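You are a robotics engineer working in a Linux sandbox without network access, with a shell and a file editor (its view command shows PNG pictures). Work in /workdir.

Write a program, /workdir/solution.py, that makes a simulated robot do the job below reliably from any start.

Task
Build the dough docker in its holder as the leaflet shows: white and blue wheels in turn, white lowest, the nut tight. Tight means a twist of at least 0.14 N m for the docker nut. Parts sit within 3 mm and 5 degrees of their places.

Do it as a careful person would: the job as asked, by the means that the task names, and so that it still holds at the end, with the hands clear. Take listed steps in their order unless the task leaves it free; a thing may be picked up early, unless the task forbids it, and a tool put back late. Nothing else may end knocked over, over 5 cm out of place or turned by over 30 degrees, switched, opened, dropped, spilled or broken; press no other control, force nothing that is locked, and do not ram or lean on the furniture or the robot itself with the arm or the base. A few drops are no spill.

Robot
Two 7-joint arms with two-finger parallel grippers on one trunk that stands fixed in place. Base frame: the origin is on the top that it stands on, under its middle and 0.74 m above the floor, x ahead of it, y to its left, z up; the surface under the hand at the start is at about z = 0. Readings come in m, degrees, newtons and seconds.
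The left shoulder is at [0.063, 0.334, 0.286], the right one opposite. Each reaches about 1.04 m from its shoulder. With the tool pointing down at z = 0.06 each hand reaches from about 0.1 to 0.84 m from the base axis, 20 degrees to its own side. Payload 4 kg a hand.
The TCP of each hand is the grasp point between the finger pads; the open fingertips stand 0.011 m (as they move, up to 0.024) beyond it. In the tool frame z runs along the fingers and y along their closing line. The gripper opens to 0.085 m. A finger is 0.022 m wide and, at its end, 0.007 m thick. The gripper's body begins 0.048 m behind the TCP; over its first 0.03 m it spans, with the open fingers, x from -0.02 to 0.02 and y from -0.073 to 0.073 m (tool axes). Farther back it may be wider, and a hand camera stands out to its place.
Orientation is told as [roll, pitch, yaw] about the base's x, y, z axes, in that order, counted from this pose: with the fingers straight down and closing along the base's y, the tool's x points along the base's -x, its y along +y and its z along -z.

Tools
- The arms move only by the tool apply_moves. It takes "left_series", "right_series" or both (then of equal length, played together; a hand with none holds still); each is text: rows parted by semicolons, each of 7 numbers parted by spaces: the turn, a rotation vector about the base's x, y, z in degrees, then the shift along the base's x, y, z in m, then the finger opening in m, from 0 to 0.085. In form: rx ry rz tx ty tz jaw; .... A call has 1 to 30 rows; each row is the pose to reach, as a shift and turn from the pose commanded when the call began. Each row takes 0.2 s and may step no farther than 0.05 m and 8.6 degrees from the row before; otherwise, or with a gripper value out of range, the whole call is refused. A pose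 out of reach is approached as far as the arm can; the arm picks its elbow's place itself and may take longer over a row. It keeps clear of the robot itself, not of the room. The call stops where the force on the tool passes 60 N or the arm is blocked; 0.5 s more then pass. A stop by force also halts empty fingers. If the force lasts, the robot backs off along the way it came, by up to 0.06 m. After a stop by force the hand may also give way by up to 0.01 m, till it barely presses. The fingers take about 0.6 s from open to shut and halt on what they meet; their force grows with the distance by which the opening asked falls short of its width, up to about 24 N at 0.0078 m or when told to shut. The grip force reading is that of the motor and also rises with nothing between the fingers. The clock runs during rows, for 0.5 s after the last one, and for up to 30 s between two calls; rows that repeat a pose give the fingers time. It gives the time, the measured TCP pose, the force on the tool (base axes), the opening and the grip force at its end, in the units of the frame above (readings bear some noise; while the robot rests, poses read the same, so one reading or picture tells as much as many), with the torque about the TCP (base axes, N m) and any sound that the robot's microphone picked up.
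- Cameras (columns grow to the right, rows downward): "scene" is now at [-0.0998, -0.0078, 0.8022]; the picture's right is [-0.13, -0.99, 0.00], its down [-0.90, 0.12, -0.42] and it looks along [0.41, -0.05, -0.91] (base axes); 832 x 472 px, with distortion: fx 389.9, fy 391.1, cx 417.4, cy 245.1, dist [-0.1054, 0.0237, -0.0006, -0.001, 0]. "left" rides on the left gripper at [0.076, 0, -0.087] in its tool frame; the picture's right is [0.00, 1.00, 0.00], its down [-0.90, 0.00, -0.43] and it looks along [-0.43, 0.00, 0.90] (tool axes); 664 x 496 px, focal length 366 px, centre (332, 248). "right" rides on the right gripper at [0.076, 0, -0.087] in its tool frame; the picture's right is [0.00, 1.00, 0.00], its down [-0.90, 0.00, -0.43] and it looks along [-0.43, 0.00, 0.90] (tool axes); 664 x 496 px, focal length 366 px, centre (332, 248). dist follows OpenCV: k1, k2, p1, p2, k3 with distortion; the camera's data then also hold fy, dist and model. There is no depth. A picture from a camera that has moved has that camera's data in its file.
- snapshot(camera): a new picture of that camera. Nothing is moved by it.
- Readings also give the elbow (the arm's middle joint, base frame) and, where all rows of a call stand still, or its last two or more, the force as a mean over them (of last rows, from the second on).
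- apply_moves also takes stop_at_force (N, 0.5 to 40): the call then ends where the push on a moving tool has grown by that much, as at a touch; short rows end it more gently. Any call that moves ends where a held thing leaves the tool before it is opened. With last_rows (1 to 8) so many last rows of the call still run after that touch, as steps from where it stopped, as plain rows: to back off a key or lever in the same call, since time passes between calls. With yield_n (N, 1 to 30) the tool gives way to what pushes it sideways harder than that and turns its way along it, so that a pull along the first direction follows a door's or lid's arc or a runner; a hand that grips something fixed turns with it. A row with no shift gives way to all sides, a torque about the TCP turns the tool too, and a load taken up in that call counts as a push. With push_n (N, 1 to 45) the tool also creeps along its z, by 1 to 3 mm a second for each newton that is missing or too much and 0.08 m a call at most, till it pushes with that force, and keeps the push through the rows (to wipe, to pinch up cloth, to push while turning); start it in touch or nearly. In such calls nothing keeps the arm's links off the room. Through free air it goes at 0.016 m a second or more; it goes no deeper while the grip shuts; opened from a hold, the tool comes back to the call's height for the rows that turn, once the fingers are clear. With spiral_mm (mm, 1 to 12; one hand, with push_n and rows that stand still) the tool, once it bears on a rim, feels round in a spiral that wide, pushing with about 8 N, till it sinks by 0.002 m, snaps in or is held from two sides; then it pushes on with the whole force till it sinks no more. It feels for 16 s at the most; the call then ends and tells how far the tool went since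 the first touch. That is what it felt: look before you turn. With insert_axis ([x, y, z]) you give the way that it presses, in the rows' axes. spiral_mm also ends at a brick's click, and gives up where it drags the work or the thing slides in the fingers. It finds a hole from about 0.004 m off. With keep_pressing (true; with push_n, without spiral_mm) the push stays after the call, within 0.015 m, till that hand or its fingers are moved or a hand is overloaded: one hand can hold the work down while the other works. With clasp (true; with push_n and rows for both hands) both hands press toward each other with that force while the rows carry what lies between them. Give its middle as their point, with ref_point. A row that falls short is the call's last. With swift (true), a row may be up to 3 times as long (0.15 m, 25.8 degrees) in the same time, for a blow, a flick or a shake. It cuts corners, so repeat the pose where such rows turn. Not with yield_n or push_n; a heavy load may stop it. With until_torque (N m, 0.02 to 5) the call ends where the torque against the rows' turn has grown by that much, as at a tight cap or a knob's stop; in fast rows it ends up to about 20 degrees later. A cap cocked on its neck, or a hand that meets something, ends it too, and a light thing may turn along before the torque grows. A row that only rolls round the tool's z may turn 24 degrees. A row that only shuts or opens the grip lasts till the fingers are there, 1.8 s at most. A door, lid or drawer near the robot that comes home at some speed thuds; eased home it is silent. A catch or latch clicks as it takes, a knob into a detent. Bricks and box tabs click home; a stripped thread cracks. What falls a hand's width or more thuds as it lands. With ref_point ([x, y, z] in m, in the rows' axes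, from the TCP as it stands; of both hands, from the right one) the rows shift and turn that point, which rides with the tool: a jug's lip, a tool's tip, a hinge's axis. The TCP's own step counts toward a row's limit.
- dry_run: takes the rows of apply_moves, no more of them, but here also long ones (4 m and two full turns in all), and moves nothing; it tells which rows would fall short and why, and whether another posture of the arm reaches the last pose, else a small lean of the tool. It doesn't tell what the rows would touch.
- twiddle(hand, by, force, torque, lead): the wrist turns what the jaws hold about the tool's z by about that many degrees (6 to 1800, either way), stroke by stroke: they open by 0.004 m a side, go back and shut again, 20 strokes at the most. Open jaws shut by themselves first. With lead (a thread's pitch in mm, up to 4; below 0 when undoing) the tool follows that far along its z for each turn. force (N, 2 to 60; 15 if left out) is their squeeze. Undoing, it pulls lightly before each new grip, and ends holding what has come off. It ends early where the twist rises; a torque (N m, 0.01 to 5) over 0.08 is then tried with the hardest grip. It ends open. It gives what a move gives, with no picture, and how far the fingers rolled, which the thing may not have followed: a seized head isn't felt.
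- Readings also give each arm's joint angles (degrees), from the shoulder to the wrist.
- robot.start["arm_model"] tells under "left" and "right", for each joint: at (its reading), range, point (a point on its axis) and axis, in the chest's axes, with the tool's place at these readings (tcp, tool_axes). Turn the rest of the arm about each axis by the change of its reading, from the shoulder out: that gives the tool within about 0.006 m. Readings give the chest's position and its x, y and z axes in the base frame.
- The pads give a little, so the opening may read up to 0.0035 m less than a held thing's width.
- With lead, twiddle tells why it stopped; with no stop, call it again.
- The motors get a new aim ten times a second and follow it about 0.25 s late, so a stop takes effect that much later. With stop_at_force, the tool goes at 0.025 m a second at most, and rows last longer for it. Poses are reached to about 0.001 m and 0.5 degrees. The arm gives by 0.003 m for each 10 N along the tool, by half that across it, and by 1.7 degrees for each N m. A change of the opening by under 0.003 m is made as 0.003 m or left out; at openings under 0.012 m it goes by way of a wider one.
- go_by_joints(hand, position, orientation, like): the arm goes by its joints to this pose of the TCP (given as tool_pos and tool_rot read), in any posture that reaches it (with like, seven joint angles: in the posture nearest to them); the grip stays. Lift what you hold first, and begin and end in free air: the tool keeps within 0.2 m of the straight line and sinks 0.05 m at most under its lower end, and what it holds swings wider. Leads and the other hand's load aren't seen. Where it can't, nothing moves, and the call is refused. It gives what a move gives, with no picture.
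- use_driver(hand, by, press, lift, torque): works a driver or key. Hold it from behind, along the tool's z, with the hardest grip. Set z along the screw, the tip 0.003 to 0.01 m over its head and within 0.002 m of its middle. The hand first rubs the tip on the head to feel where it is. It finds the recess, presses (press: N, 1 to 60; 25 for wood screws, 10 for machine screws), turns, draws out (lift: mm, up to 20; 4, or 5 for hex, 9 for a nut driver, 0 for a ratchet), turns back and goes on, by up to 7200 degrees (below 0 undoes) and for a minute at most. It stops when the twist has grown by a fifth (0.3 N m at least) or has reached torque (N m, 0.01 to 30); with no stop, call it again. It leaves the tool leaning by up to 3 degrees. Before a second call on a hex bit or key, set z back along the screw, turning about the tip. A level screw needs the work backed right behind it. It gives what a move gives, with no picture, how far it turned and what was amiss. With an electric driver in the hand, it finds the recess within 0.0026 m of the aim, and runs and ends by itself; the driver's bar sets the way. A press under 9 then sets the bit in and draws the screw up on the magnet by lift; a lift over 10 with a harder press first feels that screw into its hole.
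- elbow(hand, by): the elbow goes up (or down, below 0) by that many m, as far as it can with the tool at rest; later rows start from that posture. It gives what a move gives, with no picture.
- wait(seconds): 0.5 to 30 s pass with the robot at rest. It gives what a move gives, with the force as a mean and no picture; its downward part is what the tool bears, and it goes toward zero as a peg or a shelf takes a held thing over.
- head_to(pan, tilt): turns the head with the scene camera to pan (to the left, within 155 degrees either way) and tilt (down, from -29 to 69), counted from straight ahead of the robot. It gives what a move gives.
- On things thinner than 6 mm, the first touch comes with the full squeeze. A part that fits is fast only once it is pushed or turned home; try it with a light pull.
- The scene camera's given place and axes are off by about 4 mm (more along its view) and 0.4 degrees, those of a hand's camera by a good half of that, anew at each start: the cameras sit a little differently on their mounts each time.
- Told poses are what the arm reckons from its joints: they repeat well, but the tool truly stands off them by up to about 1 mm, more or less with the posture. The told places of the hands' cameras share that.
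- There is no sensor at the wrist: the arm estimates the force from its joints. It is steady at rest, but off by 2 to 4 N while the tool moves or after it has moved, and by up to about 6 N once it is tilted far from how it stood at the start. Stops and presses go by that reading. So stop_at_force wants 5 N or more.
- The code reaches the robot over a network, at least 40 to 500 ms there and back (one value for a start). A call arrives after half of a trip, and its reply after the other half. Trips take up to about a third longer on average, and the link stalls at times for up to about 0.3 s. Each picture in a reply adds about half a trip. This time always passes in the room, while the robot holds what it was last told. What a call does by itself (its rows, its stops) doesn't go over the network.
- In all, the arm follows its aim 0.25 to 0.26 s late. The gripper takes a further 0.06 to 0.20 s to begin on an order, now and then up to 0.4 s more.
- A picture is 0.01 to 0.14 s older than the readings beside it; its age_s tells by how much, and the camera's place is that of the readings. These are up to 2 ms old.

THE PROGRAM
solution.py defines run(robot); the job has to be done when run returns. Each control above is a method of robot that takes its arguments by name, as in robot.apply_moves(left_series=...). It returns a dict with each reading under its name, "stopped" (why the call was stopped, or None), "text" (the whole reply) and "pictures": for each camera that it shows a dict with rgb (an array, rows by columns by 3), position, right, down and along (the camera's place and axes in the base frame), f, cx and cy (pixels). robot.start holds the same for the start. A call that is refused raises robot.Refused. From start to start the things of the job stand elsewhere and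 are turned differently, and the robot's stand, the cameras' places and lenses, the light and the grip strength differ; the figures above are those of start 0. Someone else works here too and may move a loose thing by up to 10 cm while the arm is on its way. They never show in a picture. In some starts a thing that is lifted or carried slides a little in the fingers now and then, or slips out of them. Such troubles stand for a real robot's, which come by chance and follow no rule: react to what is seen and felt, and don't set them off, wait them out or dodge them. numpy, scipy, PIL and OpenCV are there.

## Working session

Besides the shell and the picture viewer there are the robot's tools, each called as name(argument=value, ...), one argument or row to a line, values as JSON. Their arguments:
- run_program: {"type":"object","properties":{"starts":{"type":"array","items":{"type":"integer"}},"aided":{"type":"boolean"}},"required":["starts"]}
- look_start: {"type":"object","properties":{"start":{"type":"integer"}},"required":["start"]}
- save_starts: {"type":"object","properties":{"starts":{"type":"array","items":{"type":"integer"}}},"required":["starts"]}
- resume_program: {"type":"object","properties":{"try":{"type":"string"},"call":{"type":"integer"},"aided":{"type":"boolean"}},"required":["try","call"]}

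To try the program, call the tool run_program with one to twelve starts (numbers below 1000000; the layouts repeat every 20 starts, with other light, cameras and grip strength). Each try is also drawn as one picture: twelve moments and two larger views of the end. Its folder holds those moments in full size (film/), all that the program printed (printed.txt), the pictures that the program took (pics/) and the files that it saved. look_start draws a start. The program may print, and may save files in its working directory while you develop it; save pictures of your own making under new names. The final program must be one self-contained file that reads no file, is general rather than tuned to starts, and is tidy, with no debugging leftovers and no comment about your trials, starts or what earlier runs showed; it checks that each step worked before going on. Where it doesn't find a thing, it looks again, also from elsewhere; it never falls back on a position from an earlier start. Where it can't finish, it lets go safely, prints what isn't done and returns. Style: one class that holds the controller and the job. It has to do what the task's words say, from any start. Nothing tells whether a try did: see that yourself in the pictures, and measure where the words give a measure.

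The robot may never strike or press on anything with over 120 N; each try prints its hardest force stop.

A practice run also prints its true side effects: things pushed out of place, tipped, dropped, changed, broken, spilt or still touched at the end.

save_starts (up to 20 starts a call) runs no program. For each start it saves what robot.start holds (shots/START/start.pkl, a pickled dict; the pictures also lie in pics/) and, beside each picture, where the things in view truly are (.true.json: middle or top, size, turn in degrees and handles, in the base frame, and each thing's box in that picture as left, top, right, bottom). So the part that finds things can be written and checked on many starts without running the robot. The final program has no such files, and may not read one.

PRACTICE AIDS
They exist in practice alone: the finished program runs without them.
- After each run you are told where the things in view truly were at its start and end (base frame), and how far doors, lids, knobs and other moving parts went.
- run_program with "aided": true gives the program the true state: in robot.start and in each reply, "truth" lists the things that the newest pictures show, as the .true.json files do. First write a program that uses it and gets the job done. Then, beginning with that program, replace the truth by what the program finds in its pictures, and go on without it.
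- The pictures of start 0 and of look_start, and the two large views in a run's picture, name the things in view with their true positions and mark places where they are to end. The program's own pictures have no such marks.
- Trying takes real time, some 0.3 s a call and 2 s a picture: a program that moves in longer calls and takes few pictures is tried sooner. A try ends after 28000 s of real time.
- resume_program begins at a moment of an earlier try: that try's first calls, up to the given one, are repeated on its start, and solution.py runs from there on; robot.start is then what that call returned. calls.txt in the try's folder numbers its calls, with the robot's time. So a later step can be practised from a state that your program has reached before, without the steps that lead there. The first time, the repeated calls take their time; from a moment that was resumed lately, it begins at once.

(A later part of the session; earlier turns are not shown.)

```bash
cd /workdir && diff core.py core_v4.py && wc -l core.py && sed -n 1,420p core.py
```

```text
1368 core.py
"""Builds the dough docker in its holder: end disc, six wheels with spacers, end disc, nut.

Lengths are in metres, angles in degrees and places in the base frame unless said otherwise.
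"""
from types import SimpleNamespace as Item

import cv2
import numpy as np
from scipy import ndimage
from scipy.optimize import least_squares
from scipy.spatial.distance import cdist
from scipy.spatial.transform import Rotation

# The kit. face: radius of the flat top; reach: radius over the pins; tone: its colour class.
PARTS = {
    "end disc": Item(face=0.0151, reach=0.015, height=0.008, pins=0, tone="yellow"),
    "white wheel": Item(face=0.0171, reach=0.028, height=0.010, pins=12, tone="grey"),
    "blue wheel": Item(face=0.0171, reach=0.028, height=0.010, pins=8, tone="blue"),
    "spacer": Item(face=0.0105, reach=0.0105, height=0.010, pins=0, tone="grey"),
    "nut": Item(face=0.013, reach=0.013, height=0.012, pins=0, tone="grey"),
}
STACK = ["end disc", "white wheel", "spacer", "blue wheel", "spacer", "white wheel", "spacer",
         "blue wheel", "spacer", "white wheel", "spacer", "blue wheel", "end disc"]
BORE = 0.00495          # radius of the parts' holes at their chamfer
PLATE_Z = 0.014         # top of the holder's base plate
SHOULDER_Z = 0.038      # the stack begins here
TIP_Z = 0.179           # top of the axle
TIP_RIMS = [(0.0031, 0, 0), (0.00385, -0.002, -1), (0.0039, -0.0125, 1)]     # end face, taper, end of thread
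NUT_TOP = 0.178         # top of the nut when it is home
PITCH = 0.00125
NUT_TURN = 2150         # the nut's way from the tip to the stack
TIGHT = 0.14            # N m
TIGHTEN = 0.2           # N m, aimed at
KIT_RADIUS = 0.47       # things farther from the axle than this belong to other kits

# Solids as (middle, half size, rounding about the upright), about the axle's foot.
HOLDER = [((0, -0.0695, 0.007), (0.035, 0.102, 0.007), 0),       # base plate
          ((0, -0.122, 0.053), (0.021, 0.045, 0.053), 0),        # cradle
          ((0, -0.138, 0.097), (0.013, 0.060, 0.013), 0),        # handle
          ((0, -0.045, 0.051), (0.004, 0.040, 0.051), 0),        # crank
          ((0, 0, 0.019), (0, 0, 0.019), 0.020),                 # socket
          ((0, 0, TIP_Z / 2), (0, 0, TIP_Z / 2), 0.005)]         # axle
# The head's mast as (backward lean, middle, half size, rounding), in the base frame.
MAST = [(0, (0, 0, 0.04), (0, 0, 0.04), 0.052),
        (0, (-0.015, 0, 0.088), (0.088, 0.026, 0.014), 0),
        (13, (-0.09, 0, 0.40), (0.005, 0, 0.32), 0.024)]
LEAFLET = Item(width=0.42, length=0.306, lean=30, depth=0.19)

HANDS = ("left", "right")
TOOL_DOWN = np.diag([-1.0, 1.0, -1.0])
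UP = np.array([0.0, 0.0, 1.0])
UPPER_ARM, FOREARM, WRIST_TO_TCP = 0.4208, 0.3143, 0.3095
CAMERA = (0.076, 0, -0.087)      # the hand's camera, in the tool's axes
PARKED = np.array([0.0, -25, 0, 84, 0, 65, 0])      # joint angles that keep an arm above the other one's work
OPEN = 0.085
NUT_OPENING = 0.04
TRAVEL_Z = 0.235        # TCP height at which a held part clears the axle
HOVER = 0.045           # height over the grip from which a part is looked at
PALM = 0.042            # the axle's tip may come this far behind the TCP
# Ways to hold the fingers, as (tilt, offset of the part along the pads), the better groups first.
STANCES = [[(0, 0)],
           [(0, -0.004), (0, 0.004), (8, 0), (-8, 0), (8, 0.004), (-8, -0.004)],
           [(16, 0), (-16, 0), (16, 0.005), (-16, -0.005), (25, 0), (-25, 0)],
           [(35, 0), (-35, 0), (45, 0), (-45, 0)],
           [(side * tilt, side * offset) for side in (1, -1)
            for tilt, offset in ((0, 0.007), (8, 0.007), (16, 0.0075), (21, 0.0075), (25, 0.005), (30, 0.006))]]
FLOORS = (0.0, 0.005, 0.01, PLATE_Z + 0.0012, 0.021)        # heights above which the fingertips may stay
# Where a hole is tried, about the seen tip: on it, then on two rings round it.
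PECKS = [np.zeros(2)] * 2 + [radius * np.array([np.cos(angle), np.sin(angle)])
                             for radius, count in ((0.0018, 6), (0.0036, 10))
                             for angle in np.arange(count) * 2 * np.pi / count]


class DockerBuilder:
    """The controller (arm model, clearance, motion, vision) and the job."""

    def __init__(self, robot):
        self.robot = robot
        self.state = robot.start
        self.arms = {hand: self.read_arm_model(hand) for hand in HANDS}
        self.aim = {hand: self.tool_pose(hand) for hand in HANDS}
        self.jaw = {hand: OPEN for hand in HANDS}
        self.held = {hand: None for hand in HANDS}
        self.mounts = {}        # camera -> correction of its told place
        self.holder = None      # x, y, yaw of the axle's foot
        self.leaflet = None     # x, y, yaw of the middle of its lower edge
        self.clutter = None     # distance field of walls and other people's things
        self.tip = None         # x, y of the axle's tip
        self.parts = []         # loose parts as last seen
        self.mishaps = []       # grips that failed
        self.astray = []        # kinds of the parts that were let go of, but not on the axle
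        self.placed = 0         # how many of STACK are on the axle

    # ------------------------------------------------------------------ geometry

    @staticmethod
    def turn(axis, degrees):
        return Rotation.from_euler(axis, degrees, degrees=True).as_matrix()

    def attitude(self, yaw, tilt=0.0, roll=0.0):
        """Tool axes for a yaw, a tilt about the fingers' closing line and a roll that lowers one finger."""
        return self.turn("xyz", (roll, tilt, yaw)) @ TOOL_DOWN

    @staticmethod
    def circle(radius, count, z=0.0):
        angle = np.arange(count) * 2 * np.pi / count
        return np.stack([radius * np.cos(angle), radius * np.sin(angle), np.full(count, z)], -1)

    @staticmethod
    def grid(*axes):
        return np.stack(np.meshgrid(*axes, indexing="ij"), -1).astype(float)

    @staticmethod
    def placed_at(poses, points):
        """Points of a thing that stands on the table, for one or many (x, y, yaw)."""
        x, y, yaw = np.moveaxis(np.asarray(poses)[..., None, :], -1, 0)
        cos, sin = np.cos(np.radians(yaw)), np.sin(np.radians(yaw))
        u, v, w = np.asarray(points, float).T
        return np.stack([x + cos * u - sin * v, y + sin * u + cos * v, w + 0 * x], -1)

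    @staticmethod
    def finger_reach(gap):
        """How far the fingertips stand beyond the TCP at this opening."""
        return np.sqrt(0.057 ** 2 - (gap / 2 - 0.005) ** 2) - 0.0325

    def stack_top(self, count=None):
        count = self.placed if count is None else count
        return SHOULDER_Z + sum(PARTS[kind].height for kind in STACK[:count])

    # ------------------------------------------------------------------ arm model

    def read_arm_model(self, hand):
        model = self.state["arm_model"][hand]
        axes, origin = np.array(self.state["chest axes"]).T, np.array(self.state["chest position"])
        joint_axes = np.array(model["axis"]) @ axes.T
        points = np.array(model["point"]) @ axes.T + origin
        return Item(at=np.array(model["at"]), limits=np.array(model["range"]), points=points,
                    axes=joint_axes / np.linalg.norm(joint_axes, axis=1, keepdims=True),
                    tcp=axes @ model["tcp"] + origin, tool=axes @ np.array(model["tool_axes"]).T,
                    shoulder=np.r_[points[0, :2], points[1, 2]], sense=np.sign(joint_axes[0, 2]))

    def forward(self, hand, joints):
        """TCP, tool axes, joint points and joint axes for rows of joint angles."""
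        arm = self.arms[hand]
        change = np.radians(np.atleast_2d(joints) - arm.at)
        rot, shift = np.tile(np.eye(3), (len(change), 1, 1)), 0.0
        points, axes = [], []
        for i in range(7):
            points.append(rot @ arm.points[i] + shift)
            axes.append(rot @ arm.axes[i])
            rot = rot @ Rotation.from_rotvec(np.outer(change[:, i], arm.axes[i])).as_matrix()
            shift = points[-1] - rot @ arm.points[i]
        return rot @ arm.tcp + shift, rot @ arm.tool, np.stack(points, 1), np.stack(axes, 1)

    def inverse(self, hand, places, attitudes):
        """Elbow-up joint angles for rows of tool poses, and which of them can be reached."""
        arm = self.arms[hand]
        places = np.reshape(places, (-1, 3))
        attitudes = np.broadcast_to(attitudes, (len(places), 3, 3))
        x, y, z = (places - WRIST_TO_TCP * attitudes[:, :, 2] - arm.shoulder).T
        span, bearing = np.sqrt(x * x + y * y + z * z), np.arctan2(y, x)
        elbow = np.arccos(np.clip((span ** 2 - UPPER_ARM ** 2 - FOREARM ** 2)
                                  / (2 * UPPER_ARM * FOREARM), -1, 0.99))
        pitch = np.arctan2(np.hypot(x, y), z) - np.arctan2(FOREARM * np.sin(elbow),
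                                                           UPPER_ARM + FOREARM * np.cos(elbow))
        outward = np.cos(bearing) * attitudes[:, 0, 2] + np.sin(bearing) * attitudes[:, 1, 2]
        yaw = np.arctan2(-attitudes[:, 0, 1], attitudes[:, 1, 1])
        joints = np.degrees(np.stack(
            [arm.sense * bearing, pitch, 0 * x, elbow, 0 * x, np.pi - pitch - elbow - np.arcsin(outward),
             (arm.sense * (yaw - bearing)) % (2 * np.pi) - np.pi], 1))
        freedom = np.array([1, 1, 0.1, 1, 1, 1, 1])
        for _ in range(15):
            tcp, tool, points, axes = self.forward(hand, joints)
            error = np.c_[places - tcp, 0.3 * Rotation.from_matrix(attitudes @ tool.swapaxes(1, 2)).as_rotvec()]
            miss = np.linalg.norm(error, axis=1)
            if miss.max() < 1e-4:
                break
            jac = np.concatenate([np.cross(axes, tcp[:, None] - points), 0.3 * axes], 2).swapaxes(1, 2) * freedom
            step = freedom * (jac.swapaxes(1, 2) @ np.linalg.solve(
                jac @ jac.swapaxes(1, 2) + 2e-5 * np.eye(6), error[..., None]))[..., 0]
            joints += np.degrees(step * np.minimum(1, 0.3 / (np.abs(step).max(1, keepdims=True) + 1e-9)))
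        slack = np.minimum(joints - arm.limits[:, 0], arm.limits[:, 1] - joints) - [5, 5, 5, 2, 5, 5, 6]
        return joints, (miss < 5e-4) & (slack.min(1) > 0) & (joints[:, 3] > 22) & (np.abs(joints[:, 4]) < 80)

    def body(self, hand, joints, gap, load=None):
        """Balls (middles for each row of joint angles, radii) that cover arm, hand and load."""
        tip, balls = self.finger_reach(gap), []
        for side in (-1, 1):
            balls += [(x, side * (gap / 2 + 0.0035), tip - 0.0035, 0.004) for x in (-0.0075, 0, 0.0075)]
            balls += [(x, side * (gap / 2 + 0.0065), tip - back, 0.008)
                      for x in (-0.004, 0.004) for back in (0.013, 0.025, 0.038)]
            balls += [(x, side * y, z, 0.014) for x in (-0.006, 0.006) for y, z in
                      np.linspace((gap / 2 + 0.024, tip - 0.05), (0.052 + gap / 10, -0.07), 3)]
            balls += [(0, side * 0.018, -0.072, 0.028), (0.055, side * 0.025, -0.165, 0.032)]
        balls += [(0, 0, -back, 0.04 if back < 0.14 else 0.047) for back in np.arange(0.105, 0.29, 0.03)]
        balls += [(0.081, 0, -0.098, 0.023), (0.052, 0, -0.11, 0.02)]
        balls += [(-0.041, y, z, 0.016) for y in (-0.008, 0.008) for z in (-0.097, -0.117)]
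        if load:
            rim = self.circle(PARTS[load.kind].reach - 0.005, 8) @ self.attitude(0, load.tilt) + load.middle
            balls += [(*point, 0.0055) for point in rim]
        balls = np.array(balls)
        tcp, tool, points, _ = self.forward(hand, joints)
        links = [points[:, a] + share * (points[:, b] - points[:, a])
                 for a, b, shares in ((1, 3, (0.42, 0.56, 0.7, 0.85, 1)), (3, 5, (0.2, 0.4, 0.6, 0.8, 1)))
                 for share in shares]
        middles = np.concatenate([tcp[:, None] + balls[:, :3] @ tool.swapaxes(1, 2), np.stack(links, 1)], 1)
        return middles, np.r_[balls[:, 3], np.full(len(links), 0.056)]

    def standing_body(self, hand, joints=None):
        """The same for an arm at rest, with the root of its upper arm."""
        joints = self.joints(hand) if joints is None else joints
        middles, radii = self.body(hand, joints, self.gap(hand))
        shoulder, elbow = self.arms[hand].shoulder, self.forward(hand, joints)[2][0, 3]
        root = [shoulder + share * (elbow - shoulder) for share in (0, 0.14, 0.28)]
        return np.r_[middles[0], root], np.r_[radii, 0.058, 0.058, 0.058]

    # ------------------------------------------------------------------ clearance

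    def solids(self):
        """The fixed things as (axes, middle, half size, rounding)."""
        solids = [(self.turn("y", -lean), *solid) for lean, *solid in MAST]
        solids += [(np.eye(3), (*arm.shoulder[:2], 0.165), (0, 0, 0.165), 0.05) for arm in self.arms.values()]
        if self.holder is None:
            return solids + [(np.eye(3), (0.6, 0, 0.12), (0.4, 1, 0.12), 0)]
        shapes = list(HOLDER)
        if self.placed:
            half = (self.stack_top() - SHOULDER_Z) / 2
            shapes.append(((0, 0, SHOULDER_Z + half), (0, 0, half), 0.029))
        solids += [(self.turn("z", self.holder[2]), self.placed_at(self.holder, [middle])[0], half, rounding)
                   for middle, half, rounding in shapes]
        if self.leaflet is not None:
            axes = self.turn("z", self.leaflet[2]) @ self.turn("y", LEAFLET.lean)
            middle = np.r_[self.leaflet[:2], 0] + axes @ (0.03, 0, LEAFLET.length / 2)
            solids.append((axes, middle, (0.03, LEAFLET.width / 2, LEAFLET.length / 2), 0))
        return solids

    def distance(self, points, parts=()):
        """From these points to the nearest fixed thing, or to one of these loose parts."""
        solids = self.solids()
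        for part in parts:
            solids.append((np.eye(3), (*part.xy, part.top / 2), (0, 0, part.top / 2), PARTS[part.kind].reach))
        distance = np.ones(points.shape[:-1])
        for axes, middle, half, rounding in solids:
            x, y, z = np.moveaxis(np.maximum(np.abs((points - middle) @ axes) - half, 0), -1, 0)
            distance = np.minimum(distance, np.hypot(np.maximum(np.hypot(x, y) - rounding, 0), z))
        if self.clutter is not None:
            cells = np.moveaxis((points - self.clutter.origin) / self.clutter.cell, -1, 0)
            distance = np.minimum(distance, ndimage.map_coordinates(self.clutter.field, cells, order=1, mode="nearest"))
        return distance

    def clearance(self, hand, joints, gap, load=None, parts=(), planning=False):
        """The least distance between the arm and anything but the table, for rows of joint angles.

        In planning, the other arm is taken to be parked.
        """
        middles, radii = self.body(hand, joints, gap, load)
        distance = self.distance(middles, parts)
        other = self.other(hand)
        for middle, radius in zip(*self.standing_body(other, PARKED if planning else None)):
            if radius > 0.03:
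                distance = np.minimum(distance, np.linalg.norm(middles - middle, axis=-1) - radius - 0.008)
            elif radius > 0.013 and not planning:
                distance = np.minimum(distance, np.linalg.norm(middles - middle, axis=-1) - radius - 0.03)
        return (distance - radii).min(1)

    # ------------------------------------------------------------------ readings and motion

    @staticmethod
    def other(hand):
        return HANDS[1 - HANDS.index(hand)]

    def tool_pose(self, hand):
        return np.array(self.state[hand + "_tool_pos"]), self.turn("xyz", self.state[hand + "_tool_rot"]) @ TOOL_DOWN

    def joints(self, hand):
        return np.array(self.state[hand + "_joint angles"])

    def gap(self, hand):
        return self.state[hand + "_finger_gap"]

    def call(self, control, **arguments):
        reply = getattr(self.robot, control)(**arguments)
        self.state = {**self.state, **reply}
        return reply

    def slide(self, hand, place=None, attitude=None, jaw=None, step=0.03, rest=0, **options):
        """Moves the tool along a straight line. Tells whether it got there without a stop."""
        start, start_attitude = self.aim[hand]
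        place = start if place is None else np.array(place, float)
        attitude = start_attitude if attitude is None else attitude
        if jaw is not None:
            self.jaw[hand] = float(np.clip(jaw, 0, OPEN))
        shift = place - start
        spin = Rotation.from_matrix(attitude @ start_attitude.T).as_rotvec(degrees=True)
        length = np.linalg.norm(shift)
        count = int(np.clip(np.ceil(max(length / step, np.linalg.norm(spin) / 6)), 1, 30 - rest))
        shares = np.r_[np.arange(1, count + 1) / count, np.ones(rest)]
        rows = "; ".join(" ".join(f"{value:.5f}" for value in (*spin * share, *shift * share, self.jaw[hand]))
                         for share in shares)
        stopped = self.call("apply_moves", **{hand + "_series": rows}, **options)["stopped"]
        reached = self.tool_pose(hand)[0]
        if stopped and length > 1e-4:
            place = start + shift * ((reached - start) @ shift) / length ** 2
        off = np.linalg.norm(reached - place)
        self.aim[hand] = (reached if stopped and off > 0.002 else place), attitude
        return not stopped and off < 0.004

    @staticmethod
    def drawn_back(place, attitude, z):
        """The place on the tool's own axis at this height."""
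        along = attitude[..., 2]
        return place + along * np.asarray((z - place[..., 2]) / along[..., 2])[..., None]

    def rise(self, hand):
        """Draws the tool back along its own axis to the height at which it can travel."""
        place, attitude = self.aim[hand]
        if place[2] < TRAVEL_Z - 0.002:
            self.slide(hand, self.drawn_back(place, attitude, TRAVEL_Z))

    def route_slack(self, hand, route):
        """By how much a way through these joint angles is clearer than it should be."""
        path = np.concatenate([np.linspace(a, b, 30) for a, b in zip([self.joints(hand)] + route, route)])
        room = self.clearance(hand, path, self.gap(hand), self.held[hand])
        return room.min() - min(room[0], room[-1], 0.02) + 0.004

    def go(self, hand, goal):
        """Takes the arm to these joint angles, by a detour where the direct way isn't clear."""
        here = self.joints(hand)
        routes = [[goal]]
        for lift in ([0, -10, 0, 0, 0, 10, 0], [0, -20, 0, 0, 0, 20, 0], [0, -20, 0, 20, 0, 0, 0]):
            routes += [[here + share * (goal - here) + lift, goal] for share in (0.5, 0.15, 0.85)]
            routes.append([here + lift, goal + lift, goal])
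        routes += [[np.r_[PARKED[:6], wrist], goal] for wrist in (here[6], goal[6])]
        slacks = []
        while routes[len(slacks):] and max(slacks, default=-1) < 0:
            slacks.append(self.route_slack(hand, routes[len(slacks)]))
        if max(slacks) < -0.008:
            return False
        for stop in routes[np.argmax(slacks)]:
            # A move that ended because the load slipped out is taken up again; any other is taken back.
            if not (self.go_straight(hand, stop)
                    or self.held[hand] and not self.holds(hand) and self.go_straight(hand, stop)):
                self.go_straight(hand, here)
                return False
            here = stop
        return True

    def go_straight(self, hand, joints):
        place, attitude = (value[0] for value in self.forward(hand, joints)[:2])
        angles = Rotation.from_matrix(attitude @ TOOL_DOWN).as_euler("xyz", degrees=True)
        try:
            stopped = self.call("go_by_joints", hand=hand, position=place.tolist(), orientation=angles.tolist(),
                                like=joints.tolist())["stopped"]
        except self.robot.Refused:
            return False
        arrived = not stopped and np.linalg.norm(self.tool_pose(hand)[0] - place) < 0.003
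        self.aim[hand] = (place, attitude) if arrived else self.tool_pose(hand)
        return arrived

    def travel(self, hand, place, attitude):
        """Takes the hand to a pose in free air, with the other arm out of the way."""
        joints, reachable = self.inverse(hand, place, attitude)
        return bool(reachable[0]) and self.park(self.other(hand)) and self.go(hand, joints[0])

    def approach(self, hand, place, attitude, jaw=None):
        """Takes the hand to a pose: straight if that is near and clear, else over the top."""
        start, start_attitude = self.aim[hand]
        spin = Rotation.from_matrix(attitude @ start_attitude.T).as_rotvec()
        if np.linalg.norm(place - start) < 0.15 and np.linalg.norm(spin) < 0.8:
            shares = np.linspace(0, 1, 12)[:, None]
            joints, reachable = self.inverse(hand, start + shares * (place - start),
                                             Rotation.from_rotvec(shares * spin).as_matrix() @ start_attitude)
            room = self.clearance(hand, joints, max(self.jaw[hand], self.gap(hand)), self.held[hand], self.parts)
            if (reachable.all() and np.abs(np.diff(np.r_[[self.joints(hand)], joints], axis=0)).max() < 30
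                    and room.min() > min(room[0], room[-1], 0.012) - 0.002):
                return self.slide(hand, place, attitude, jaw)
        self.rise(hand)
        above = self.drawn_back(place, attitude, max(place[2], TRAVEL_Z))
        if not self.travel(hand, above, attitude):
            return False
        return self.slide(hand, place, attitude, jaw)

    def parked(self, hand):
        return np.abs(self.joints(hand) - PARKED)[[0, 1, 3, 5]].max() < 8

    def park(self, hand):
        if self.parked(hand):
            return True
        self.rise(hand)
        return self.go(hand, np.r_[PARKED[:6], np.clip(self.joints(hand)[6], -90, 90)])

    def holds(self, hand):
        """Whether the fingers are still held apart by the part they took."""
        load = self.held[hand]
        if load is None:
            return False
        shape = PARTS[load.kind]
        return (-0.013 if shape.pins else -0.003) < self.gap(hand) - 2 * shape.reach < 0.003

    # ------------------------------------------------------------------ cameras

    def take(self, camera):
        return self.develop(camera, self.call("snapshot", camera=camera)["pictures"][camera])

    def develop(self, camera, shot):
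        """A picture with its camera's data and its colours as they differ from the table's."""
        rgb = shot["rgb"].astype(np.float32)
        logs = np.log(cv2.GaussianBlur(rgb, (0, 0), 0.8) + 4)
        red, blue, light = logs[..., 0] - logs[..., 1], logs[..., 2] - logs[..., 1], logs.mean(2)
        table = (red + blue < -0.2) & (np.abs(red + 0.1) < 0.2) & (np.abs(blue + 0.25) < 0.25) & (light > 4)
        if not table.any():
            table = light > 0
        for _ in range(3):
            red, blue = red - np.median(red[table]), blue - np.median(blue[table])
            table = np.hypot(red, blue) <= max(0.05, np.hypot(red, blue).min())
        light -= np.median(light[table])

        def ramp(value, zero, one):
            return np.clip((value - zero) / (one - zero), 0, 1).astype(np.float32)
```

```bash
cd /workdir && sed -n 420,900p core.py
```

```text
        dark = ramp(light, -0.75, -1.05)
        plain = ramp(np.abs(red - blue), 0.26, 0.18) * ramp(red + blue, 0.62, 0.48) * ramp(red, -0.13, -0.05)
        tones = {"table": ramp(np.hypot(red, blue), 0.11, 0.06) * (1 - dark),
                 "grey": np.maximum(ramp(red + blue, 0.06, 0.19), dark) * plain,
                 "yellow": ramp(-blue - red, 0.08, 0.25) * ramp(red, 0.12, 0.2),
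                 "blue": ramp(blue - red, 0.3, 0.6) * ramp(blue, 0.2, 0.35),
                 "warm": ramp(red, 0.2, 0.35) * ramp(-blue - red, 0.25, 0.08),
                 "red": ramp(red, 0.65, 0.85), "light": light.astype(np.float32)}
        return Item(camera=camera, tones=tones, edges=self.edges(rgb), size=rgb.shape[:2],
                    place=np.array(shot["position"]), axes=np.array([shot["right"], shot["down"], shot["along"]]).T,
                    focal=np.array([shot["f"], shot.get("fy", shot["f"])]), middle=np.array([shot["cx"], shot["cy"]]),
                    dist=shot.get("dist"), bodies=[self.standing_body(hand) for hand in HANDS])

    @staticmethod
    def edges(rgb):
        """Cosine and sine of twice each edge's direction; of length 1 on its crest, however faint it is."""
        soft = cv2.GaussianBlur(rgb, (0, 0), 0.7)
        mean = soft.mean(2, keepdims=True)
        soft = mean + 1.5 * (soft - mean)
        across, down = cv2.Scharr(soft, -1, 1, 0), cv2.Scharr(soft, -1, 0, 1)
        xx, xy, yy = (across * across).sum(2), (across * down).sum(2), (down * down).sum(2)
        crest = cv2.dilate(xx + yy, np.ones((3, 3))) + 5 * np.median(xx + yy) + 2000
        return np.dstack([xx - yy, 2 * xy]) / crest[..., None]

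    def camera_pose(self, picture, mount=None):
        mount = self.mounts.get(picture.camera, np.zeros(6)) if mount is None else mount
        return picture.place + picture.axes @ mount[:3], picture.axes @ Rotation.from_rotvec(mount[3:]).as_matrix()

    def project(self, picture, points, mount=None):
        place, axes = self.camera_pose(picture, mount)
        x, y, z = np.moveaxis((points - place) @ axes, -1, 0)
        z = np.maximum(z, np.maximum(np.hypot(x, y) / 2, 1e-4))
        x, y = x / z, y / z
        if picture.dist is not None:
            k1, k2, p1, p2, k3 = picture.dist
            r2 = x * x + y * y
            gain = 1 + r2 * (k1 + r2 * (k2 + r2 * k3))
            x, y = (x * gain + 2 * p1 * x * y + p2 * (r2 + 2 * x * x),
                    y * gain + p1 * (r2 + 2 * y * y) + 2 * p2 * x * y)
        return np.stack([x, y], -1) * picture.focal + picture.middle

    def sample(self, picture, layer, points, outside=0.0):
        """A layer of the picture where these points (rows by columns by 3) show in it."""
        pixels = self.project(picture, points).astype(np.float32)
        return cv2.remap(layer, pixels, None, cv2.INTER_LINEAR, borderValue=(outside,) * 3)

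    def hidden(self, picture, taller_than=0.0):
        """1 where the robot, the holder or the leaflet covers the picture."""
        corners = self.grid((-1, 1), (-1, 1), (-1, 1)).reshape(-1, 3)
        ball = np.r_[corners / np.sqrt(3), np.eye(3), -np.eye(3)] * 1.15
        place, axes = self.camera_pose(picture)
        hulls = [middle + (radius + 0.002) * ball for body in picture.bodies for middle, radius in zip(*body)
                 if (middle - place) @ axes[:, 2] > radius + 0.01]
        for solid_axes, middle, half, rounding in self.solids():
            hull = (corners * half)[:, None] + self.circle(rounding + 0.002, 12)
            hull = middle + hull.reshape(-1, 3) @ solid_axes.T
            hull[:, 2] = np.clip(hull[:, 2], 0, place[2] - 0.1)
            if ((hull - place) @ axes[:, 2]).max() > 0.05 and hull[:, 2].max() > taller_than:
                hulls.append(hull)
        mask = np.zeros(picture.size, np.uint8)
        for hull in hulls:
            cv2.fillConvexPoly(mask, cv2.convexHull(np.round(self.project(picture, hull)).astype(np.int32)), 1)
        return mask.astype(np.float32)

    # ------------------------------------------------------------------ finding the fixed things

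    def match(self, picture, template, poses):
        """The (x, y, yaw) at or near these poses where (layer, points, weight) fit best, and the fit."""
        def fit(candidates):
            return sum(weight * self.sample(picture, layer, self.placed_at(candidates, points)).mean(1)
                       for layer, points, weight in template)

        poses = poses.reshape(-1, 3)
        best = poses[np.argmax(np.concatenate([fit(chunk) for chunk in np.array_split(poses, len(poses) // 8000 + 1)]))]
        for size in (1, 0.5, 0.25, 0.1):
            steps = np.arange(-4, 5) * size
            poses = best + self.grid(steps * 0.004, steps * 0.004, steps * 1.5).reshape(-1, 3)
            fits = fit(poses)
            best = poses[np.argmax(fits)]
        return best, fits.max()

    def find_fixtures(self, picture):
        """Finds the holder by its wooden plate and red handle, and the leaflet behind it."""
        def rim(grow, z):
            ys, xs = np.linspace(-0.165, 0.026, 12), np.linspace(-0.03, 0.03, 5)
            return ([(-0.035 - grow, y, 0 if grow > 0 else z) for y in ys]
                    + [(0.035 + grow, y, 0.014) for y in ys[-3:]]
                    + [(x, y, z) for x in xs for y in (0.0325 + grow, -0.1715 - grow)])

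        def blurred(tone, sigma):
            return cv2.GaussianBlur(picture.tones[tone], (0, 0), sigma)

        handle = [(0, y, 0.1) for y in np.linspace(-0.19, -0.087, 8)]
        warm, red, table = blurred("warm", 1), blurred("red", 1), blurred("table", 1)
        rough = [(warm, rim(-0.012, 0.014)[::2], 1), (warm, rim(0.014, 0.014)[::2], -1), (red, handle, 1)]
        start = self.holder if self.holder is not None else self.match(picture, rough, self.grid(
            np.arange(0.15, 0.65, 0.012), np.arange(-0.5, 0.5, 0.012), np.arange(-180, 180, 10)))[0]
        holder, fit = self.match(picture, [(warm, rim(-0.003, 0.007), 1), (warm, rim(0.003, 0.007), -1),
                                           (red, handle, 0.5)], start)
        if fit < 0.8:
            return False
        self.holder = holder

        def border(grow):
            half, lean = LEAFLET.width / 2, self.turn("y", LEAFLET.lean)
            lower = [(-grow, y, 0) for y in np.linspace(0.01 - half, half - 0.01, 20)]
            return lower + [lean @ (0, side * (half + grow), z) for side in (-1, 1) for z in np.linspace(0.01, 0.12, 6)]

        start = self.match(picture, [(table, border(0.012), 1), (table, border(-0.012), -1)], holder + self.grid(
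            np.arange(0.03, 0.3, 0.01), np.arange(-0.3, 0.2, 0.01), np.arange(-30, 31, 3) - holder[2]))[0]
        leaflet, fit = self.match(picture, [(table, border(0.004), 1), (table, border(-0.004), -1)], start)
        self.leaflet = leaflet if fit > 0.3 else None
        return True

    def map_clutter(self, picture, parts):
        """Takes whatever else stands on the table as tall as its outline allows, and a wall behind the leaflet."""
        cell, origin = 0.01, np.array([-0.1, -0.95, 0.0])
        floor = origin + cell * self.grid(np.arange(100), np.arange(190), [0])[:, :, 0]
        hidden = cv2.dilate(self.hidden(picture), np.ones((11, 11)))
        table = cv2.blur(picture.tones["table"], (3, 3))
        unseen = self.sample(picture, hidden, floor, 1) > 0.1
        taken = (self.sample(picture, table, floor) < 0.5) & ~unseen & (floor[..., 0] > 0.02)
        for part in parts:
            taken &= np.linalg.norm(floor[..., :2] - part.xy, axis=-1) > PARTS[part.kind].reach + 0.016
        labels, count = ndimage.label(taken)
        area = ndimage.sum(taken, labels, np.arange(count + 1))[labels]
        taken &= (area > 70) | (np.linalg.norm(floor[..., :2] - self.holder[:2], axis=-1) > KIT_RADIUS - 0.1)
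        distance, nearest = ndimage.distance_transform_edt(unseen, return_indices=True)
        behind_walls = (area > 400)[tuple(nearest)] & (distance < 15)
        layers = [taken | behind_walls]
        for z in np.arange(1, 45) * cell:
            layers.append(layers[-1] & (self.sample(picture, table, floor + z * UP) < 0.5))
        blocked = np.stack(layers, -1)
        if self.leaflet is not None:
            blocked[(floor - (*self.leaflet[:2], 0)) @ self.turn("z", self.leaflet[2])[:, 0] > LEAFLET.depth] = True
        field = ndimage.distance_transform_edt(~blocked, sampling=cell) - cell / 2
        self.clutter = Item(origin=origin, cell=cell, field=field, taken=layers[0], unseen=unseen)

    # ------------------------------------------------------------------ finding the parts

    def fit_ring(self, picture, rims, guess, window, level=np.eye(3), depth=0.0):
        """Where the rims line up best with the picture's edges, and how well (0 to 1).

        A rim is (radius, height, side): all of it counts at side 0, its near half at 1, its far half at -1.
        They lie in the x, y plane of level and are sought within window of guess in that plane, and
        within depth along the line of sight.
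        """
        eye = self.camera_pose(picture)[0] - guess
        pixel = np.linalg.norm(eye) / picture.focal[0]
        toward = (level.T @ eye) / np.linalg.norm((level.T @ eye)[:2])
        points, ways = [], []
        for radius, height, side in rims:
            way = self.circle(1, int(np.clip(radius * 5000, 32, 64)))
            way = way[side * (way @ toward) >= 0.2 * abs(side)]
            points.append((way * radius + height * UP) @ level.T)
            ways.append(np.cross(UP, way) @ level.T)
        points = guess + np.concatenate(points)
        along = self.project(picture, points + 1e-4 * np.concatenate(ways)) - self.project(picture, points)
        angle = 2 * np.arctan2(along[:, 0], -along[:, 1])
        wanted = np.stack([np.cos(angle), np.sin(angle)], -1) / len(angle)
        moves = np.array([level[:, 0], level[:, 1], eye / np.linalg.norm(eye)])

        def agreement(shifts):
            return (self.sample(picture, picture.edges, (shifts @ moves)[:, None] + points) * wanted).sum((1, 2))

        steps = [np.arange(-count, count + 1) * pixel for count in np.ceil(np.broadcast_to(window, 2) / pixel)]
        shifts = self.grid(*steps, np.arange(-depth, depth + 1e-6, 0.002)).reshape(-1, 3)
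        best = shifts[np.argmax(agreement(shifts))]
        for size in (0.3, 0.1):
            steps = np.arange(-3, 4) * size * pixel
            shifts = best + self.grid(steps, steps, steps * 5 if depth else [0]).reshape(-1, 3)
            fits = agreement(shifts)
            best = shifts[np.argmax(fits)]
        return guess + best @ moves, fits.max()

    @staticmethod
    def rims(kind):
        shape = PARTS[kind]
        rims = [(shape.face, 0, 0), (BORE, 0, 0)]
        return rims if shape.pins else rims + [(shape.face, -shape.height, 1)]

    def pin_angle(self, picture, kind, xy):
        shape = PARTS[kind]
        rings = np.array([self.circle(radius, 96) for radius in (0.021, 0.023, 0.025)]) + (*xy, shape.height / 2)
        wave = np.fft.fft(self.sample(picture, picture.tones[shape.tone], rings).sum(0))[shape.pins]
        return -np.degrees(np.angle(wave)) / shape.pins if shape.pins else 0.0

    def detect(self, picture):
        """The parts that lie flat in the picture, and a test whether a place on the table shows in it."""
        close = picture.camera != "scene"
        place = self.camera_pose(picture)[0]
        cell, span = (0.00125, min(0.4, 1.4 * place[2] + 0.04)) if close else (0.002, 0.7)
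        steps = np.arange(-span, span, cell)
        plane = self.grid(steps + (place[0] if close else 0.4), steps + place[1], [0.01])[:, :, 0]
        hidden = self.hidden(picture)
        shown = 1 - self.sample(picture, hidden, plane, 1)
        shown[np.linalg.norm(plane - place, axis=-1) > 1.7 * place[2]] = 0
        radius = np.linalg.norm(self.grid(*[np.arange(-30, 31) * cell] * 2), axis=-1)

        def ring_mean(layer, inner, outer):
            ring = ((radius >= inner) & (radius <= outer)).astype(np.float32)
            share = cv2.filter2D(shown, -1, ring / ring.sum())
            return cv2.filter2D(layer * shown, -1, ring / ring.sum()) / np.maximum(share, 0.05), share

        tones = {tone: self.sample(picture, picture.tones[tone], plane)
                 for tone in ("table", "grey", "yellow", "blue", "light")}
        candidates = []
        for kind, shape in PARTS.items():
            face, face_shown = ring_mean(tones[shape.tone], 0.0055, shape.face - 0.0005)
            around, around_shown = ring_mean(tones[shape.tone], shape.reach + 0.0015, shape.reach + 0.006)
            table = ring_mean(tones["table"], shape.reach + 0.004, shape.reach + 0.009)[0]
            score = (face - around) * (face_shown > 0.6) * (around_shown > 0.4) * (table > 0.35)
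            if shape.pins:
                score *= 1.2 * np.clip(ring_mean(tones[shape.tone], 0.019, 0.025)[0] / 0.2, 0, 1)
            elif shape.tone == "grey" and not close:
                dark = ring_mean(tones["light"], 0.004, 0.009)[0] - ring_mean(tones["light"], 0.02, 0.03)[0] < -0.55
                score *= np.where(dark == (kind == "spacer"), 1.2, 0.7)
            for index in np.argwhere((score == cv2.dilate(score, np.ones((9, 9)))) & (score > 0.45)):
                # The colour patch is the outline of the whole part, so its middle lies at half height.
                point = place + (plane[tuple(index)] - place) * (place[2] - shape.height / 2) / (place[2] - 0.01)
                point[2] = shape.height
                point, contrast = self.fit_ring(picture, self.rims(kind), point, 0.005) if close else (point, 0.5)
                rim = self.project(picture, point + self.circle(shape.face, 8))
                if contrast > 0.3 and (rim > 0).all() and (rim < picture.size[::-1]).all():
                    candidates.append(Item(kind=kind, xy=point[:2], top=shape.height, contrast=contrast,
                                           score=score[tuple(index)] + 3 * contrast,
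                                           range=np.linalg.norm(point - place)))
        found = []
        for part in sorted(candidates, key=lambda part: -part.score):
            if all(np.linalg.norm(part.xy - better.xy) > 0.9 * (PARTS[part.kind].face + PARTS[better.kind].reach)
                   for better in found):
                found.append(part)
        for part in found:
            part.angle = self.pin_angle(picture, part.kind, part.xy)
            slant = np.linalg.norm(part.xy - place[:2]) / place[2]
            margin = 0.005 + 4 * part.range / picture.focal[0] + 0.005 * max(slant - 0.6, 0)
            ring = self.circle(PARTS[part.kind].reach + margin, 48) + (*part.xy, 0.003)
            table = self.sample(picture, picture.tones["table"], ring[None])[0]
            bare = table + self.sample(picture, hidden, ring[None], 1)[0]
            for other in found:
                bare[np.linalg.norm(ring[:, :2] - other.xy, axis=1) < PARTS[other.kind].reach + 0.95 * margin] = 1
            part.alone = ndimage.uniform_filter1d(bare, 3, mode="wrap").min() > 0.3 and table.mean() > 0.45
        plain = cv2.erode(shown, (radius < 0.02).astype(np.uint8), borderValue=0)

        def shows(xy):
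            index = np.round((xy - plane[0, 0, :2]) / cell).astype(int)
            return bool((index >= 0).all() and (index < len(steps)).all() and plain[tuple(index)] > 0.9)

        return found, shows

    def pose_fit(self, picture, edges, kind, poses):
        """How well a part shows in the picture at each of these poses (middle, axis)."""
        shape = PARTS[kind]
        eye = self.camera_pose(picture)[0] - poses[0, :3]
        facing = poses[:, 3:] @ eye / np.linalg.norm(eye)
        middle, axis = poses[:, None, :3], poses[:, None, 3:] * np.where(facing < 0, -1, 1)[:, None, None]
        across = np.cross(axis, eye) + 1e-9
        across /= np.linalg.norm(across, axis=-1, keepdims=True)
        cos, sin, _ = self.circle(1, 16).T[..., None]
        ring, way = cos * across + sin * np.cross(across, axis), cos * np.cross(across, axis) - sin * across

        def edge(points, ways):
            along = self.project(picture, points + 1e-4 * ways) - self.project(picture, points)
            angle = 2 * np.arctan2(along[..., 0], -along[..., 1])
            found = self.sample(picture, edges, points)
            return (found[..., 0] * np.cos(angle) + found[..., 1] * np.sin(angle)).mean(1)

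        def outline(radius, height):
            return middle + radius * ring - np.sign(sin.round(3)) * axis * height / 2

        def tone(points):
            return self.sample(picture, picture.tones[shape.tone], points).mean(1)

        top, facing = middle + axis * shape.height / 2, np.abs(facing)
        face = edge(top + shape.face * ring, way)
        fit = (0.3 * facing * edge(top + BORE * ring, way) - 0.2
               + 0.3 * tone(outline(shape.face - 0.002, shape.height - 0.004))
               - 0.2 * tone(outline(shape.reach + 0.003, shape.height + 0.006)))
        if shape.pins:
            return fit + 0.7 * face + 0.4 * np.minimum(tone(middle + 0.022 * ring) - 0.4, 0)
        side, end = np.array([[-1, -1, 1, 1], [-1, 1, -1, 1]])[..., None]
        flanks = edge(middle + side * shape.face * across + end * 0.002 * axis, axis)
        return fit + 0.2 * face + 0.5 * edge(outline(shape.face, shape.height), way) + 0.3 * (1 - facing) * flanks

    def fit_pose(self, pictures, kind, xy):
        """The middle and the axis of a part that lies anyhow near xy, from several pictures, and their fit."""
        shape, rng, count = PARTS[kind], np.random.default_rng(0), 24000
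        lean = np.radians(np.clip(rng.uniform(-10, 120, count), 0, 90))
        bearing = rng.uniform(0, 2 * np.pi, count)

        def resting_height(axes):
            cos, sin = np.abs(axes[:, 2]), np.hypot(axes[:, 0], axes[:, 1])
            return np.maximum(shape.face * sin + shape.height / 2 * cos, shape.reach * sin) - 0.001

        axes = np.c_[np.sin(lean) * np.cos(bearing), np.sin(lean) * np.sin(bearing), np.cos(lean)]
        poses = np.c_[xy + rng.uniform(-0.02, 0.02, (count, 2)),
                      resting_height(axes) + rng.choice([0, 0, PLATE_Z], count), axes]
        for size in (1, 1, 0.7, 0.5, 0.5, 0.3, 0.2, 0.1):
            poses[:, 3:] /= np.linalg.norm(poses[:, 3:], axis=1, keepdims=True)
            poses[:, 2] = np.maximum(poses[:, 2], resting_height(poses[:, 3:]))
            fits = 0
            for picture in pictures:
                edges = 1.6 * cv2.GaussianBlur(picture.edges, (0, 0), 1.2) if size > 0.5 else picture.edges
                fits += np.concatenate([self.pose_fit(picture, edges, kind, some) for some in np.array_split(poses, 8)])
            best = poses[np.argsort(-fits)[:int(200 * size)]]
            poses = np.repeat(best, 30, 0)
            poses = np.r_[best, poses + size * rng.normal(size=poses.shape) * np.repeat([0.0012, 0.12], 3)]
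        return best[0, :3], best[0, 3:] * np.copysign(1, best[0, 5]), fits.max() / len(pictures)

    def strays(self, picture, kind):
        """Places where the picture shows a patch of this kind's colour that is no known part, nearest first."""
        shape, cell, eye = PARTS[kind], 0.002, picture.place
        plane = self.grid(*[np.arange(-0.6, 0.6, cell)] * 2, [0.015])[:, :, 0] + (*self.holder[:2], 0)
        patch = ((self.sample(picture, picture.tones[shape.tone], plane) > 0.5)
                 & (self.sample(picture, self.hidden(picture, taller_than=0.02), plane, 1) < 0.5)
                 & (np.linalg.norm(plane - eye, axis=-1) < 1.45 * eye[2]))
        for part in self.usable_parts():
            if shape.tone in ("grey", PARTS[part.kind].tone):
                patch &= np.linalg.norm(plane[..., :2] - part.xy, axis=-1) > PARTS[part.kind].reach + 0.006
        labels, count = ndimage.label(ndimage.binary_opening(ndimage.binary_fill_holes(patch), np.ones((3, 3))))
        patches = [plane[labels == label, :2] for label in range(1, count + 1)]
        middles = [points.mean(0) for points in patches
                   if 0.7 * shape.face * shape.height < len(points) * cell ** 2 < 8 * shape.reach ** 2]
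        return sorted((xy for xy in middles if self.ours(xy, radius=0) and self.trouble_at(xy) < 15),
                      key=lambda xy: np.linalg.norm(xy - eye[:2]))

    def ours(self, xy, alone=True, radius=KIT_RADIUS):
        """Whether a thing here may be of the kit, and not one of the other things that stood on the table.

        Far from the axle it has to lie alone, and within radius or where the table was seen bare.
        """
        distance = np.linalg.norm(xy - self.holder[:2])
        row, column = np.round((xy - self.clutter.origin[:2]) / self.clutter.cell).astype(int)
        patch = np.s_[max(row - 1, 0):max(row + 2, 0), max(column - 1, 0):max(column + 2, 0)]
        if self.clutter.taken[patch].size < 9 or self.clutter.taken[patch].any():
            return False
        return distance < KIT_RADIUS - 0.1 or alone and (distance < radius or not self.clutter.unseen[patch].any())

    def note(self, picture):
        """Brings the list of loose parts up to date with this picture; gives its test of what it shows."""
        found, shows = self.detect(picture)
        seen = set()
        for new in found:
            near = [old for old in self.parts if np.linalg.norm(old.xy - new.xy) < 0.017 and id(old) not in seen]
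            old = min(near, key=lambda old: np.linalg.norm(old.xy - new.xy), default=None)
            if old is None:
                self.parts += [new] if self.ours(new.xy, new.alone) else []
            elif new.range < 1.3 * old.range or np.linalg.norm(old.xy - new.xy) > 0.002 + 0.012 * new.range:
                vars(old).update(vars(new))
            seen.add(id(old or new))
        self.parts = [part for part in self.parts if id(part) in seen or not shows(part.xy)]
        return shows

    def recognise(self, picture, part):
        """Brings this part up to date with a close picture, by its rims if need be. Tells whether it shows there."""
        tone, part.range = PARTS[part.kind].tone, np.inf
        self.note(picture)
        if part.range == np.inf:
            fits = {kind: self.fit_ring(picture, self.rims(kind), np.r_[part.xy, shape.height], 0.005)
                    for kind, shape in PARTS.items() if shape.tone == tone}
            kind, (top, contrast) = max(fits.items(), key=lambda fit: fit[1][1])
            face = self.sample(picture, picture.tones[tone], top + self.circle(0.008, 24)[None])
            if contrast < 0.4 or face.mean() < 0.6:
                return False
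            vars(part).update(kind=kind, xy=top[:2], top=top[2], angle=self.pin_angle(picture, kind, top[:2]),
                              range=np.linalg.norm(top - picture.place))
            self.parts = self.parts_but(part) + [part]
        return True

    def usable_parts(self, kind=None):
        return [part for part in self.parts if kind in (None, part.kind) and self.trouble_at(part.xy) < 9]

    def parts_but(self, part):
        """The loose parts without this one, or what was taken for it."""
        return [other for other in self.parts if other is not part and np.linalg.norm(other.xy - part.xy) > 0.008]

    def find_tip(self, picture, guess, window):
        """The x, y of the axle's tip, or None."""
        point, contrast = self.fit_ring(picture, TIP_RIMS, np.r_[guess, TIP_Z], window)
        return point[:2] if contrast > 0.25 else None

    # ------------------------------------------------------------------ looking round

    def survey(self):
        """Finds the holder, the leaflet, the other things on the table and the parts."""
        for hand in sorted(HANDS, key=lambda hand: -self.route_slack(hand, [PARKED])) * 2:
            self.park(hand)
        for pan, tilt in ((0, 62), (20, 55), (-20, 55), (0, 45)):
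            self.call("head_to", pan=pan, tilt=tilt)
            self.overview = self.take("scene")
            if self.map_table():
                self.note(self.overview)
                return
        raise RuntimeError("the holder was not found")

    def map_table(self):
        if not self.find_fixtures(self.overview):
            return False
        self.map_clutter(self.overview, [part for part in self.detect(self.overview)[0]
                                         if part.alone and np.linalg.norm(part.xy - self.holder[:2]) < KIT_RADIUS])
        return True

    def sighting(self, picture, xy, z):
        point = np.r_[xy, z]
        return Item(picture=picture, point=point, pixel=self.project(picture, point))

    def adjust(self, camera, sightings, known=()):
        """Corrects a camera's told place so that its sightings agree with each other and with known points."""
        marks, indices = list(known), []
        for sighting in sightings:
            near = [i for i, mark in enumerate(marks) if np.linalg.norm(mark - sighting.point) < 0.018]
            indices.append(near[0] if near else len(marks))
            marks += [] if near else [sighting.point]
        marks = np.array(marks)
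        spread = np.repeat([0.004, np.radians(0.4)] if camera == "scene" else [0.0025, np.radians(0.25)], 3)
        firmness = np.repeat(np.where(np.arange(len(marks)) < len(known), 2, 0.02), 2)

        def misfit(values):
            points = marks + 0.001 * np.c_[values[6:].reshape(-1, 2), np.zeros(len(marks))]
            pixels = [self.project(sighting.picture, points[index], values[:6] * spread) - sighting.pixel
                      for sighting, index in zip(sightings, indices)]
            return np.r_[np.ravel(pixels) / 0.3, values[:6] / 2, values[6:] * firmness]

        values = np.zeros(6 + 2 * len(marks))
        for loss in ("soft_l1", "cauchy"):
            values = least_squares(misfit, values, loss=loss, max_nfev=40).x
        self.mounts[camera] = values[:6] * spread

    def look_pose(self, yaw=180, back=0.04, aside=0.0, tilt=0.0):
        """A pose beside and above the axle's tip, which shows the tip in front of the fingers."""
        shift = self.attitude(yaw) @ (-back, aside, 0)
        return np.r_[self.holder[:2], TRAVEL_Z] + shift, self.attitude(yaw, tilt)

    def calibrate(self, hand):
        """Looks at the table and the axle from several sides to learn how the hand's camera truly sits."""
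        pictures, sightings = [], []
        for yaw in (110, 180, 250):
            for back, aside in ((0.01, -0.04), (0.05, 0.04)):
                if self.approach(hand, *self.look_pose(yaw, back, aside), OPEN):
                    pictures.append(self.take(hand))
                    sightings += [self.sighting(pictures[-1], part.xy, part.top)
                                  for part in self.detect(pictures[-1])[0] if part.alone and part.contrast > 0.4]
        if len(pictures) < 3:
            raise RuntimeError(f"the {hand} hand does not get to the axle")
        if sightings:
            self.adjust(hand, sightings)
        for picture in pictures:
            self.note(picture)
        if "scene" not in self.mounts:
            self.adjust("scene", [self.sighting(self.overview, part.xy, part.top)
                                  for part in self.detect(self.overview)[0] if part.alone],
                        [np.r_[part.xy, part.top] for part in self.parts if part.range < 0.5])
            self.map_table()
            self.note(self.overview)
        guess, window = (self.holder[:2], 0.009) if self.tip is None else (self.tip, 0.003)
        tips = [(picture, self.find_tip(picture, guess, window)) for picture in pictures]
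        tips = [self.sighting(picture, tip, TIP_Z) for picture, tip in tips if tip is not None]
        if self.tip is None:
            if len(tips) < 2:
                raise RuntimeError("the axle's tip was not found")
            self.tip = np.median([tip.point[:2] for tip in tips], axis=0)
            self.holder[:2] = self.tip
        self.adjust(hand, sightings + [tip for tip in tips if np.linalg.norm(tip.point[:2] - self.tip) < 0.003])

    def search(self, kind, count=1):
        """Looks for so many parts of a kind: with the scene camera, then with the hands, first where it was blind."""
        def found():
            return len(self.usable_parts(kind)) >= count and self.plan_grip(kind)

        for hand in HANDS:
            self.park(hand)
        picture = self.take("scene")
        shows = self.note(picture)
        spots = self.grid(*[np.arange(-0.6, 0.6, 0.02)] * 2, [0.01]).reshape(-1, 3) + (*self.holder[:2], 0)
        free = self.distance(spots + np.array([0, 0.05, 0.12])[:, None, None] * UP).min(0) > 0.01
        spots = np.array([spot for spot in spots[free & (spots[:, 0] > -0.05)] if self.ours(spot[:2])])
        promise = np.array([0.01 if shows(spot[:2]) else 1 for spot in spots])
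        promise *= (0.2 / (0.1 + np.linalg.norm(spots[:, :2] - self.holder[:2], axis=1))) ** 3
        for xy in self.strays(picture, kind):
            promise += 20 * (np.linalg.norm(spots[:, :2] - xy, axis=1) < 0.045)
```

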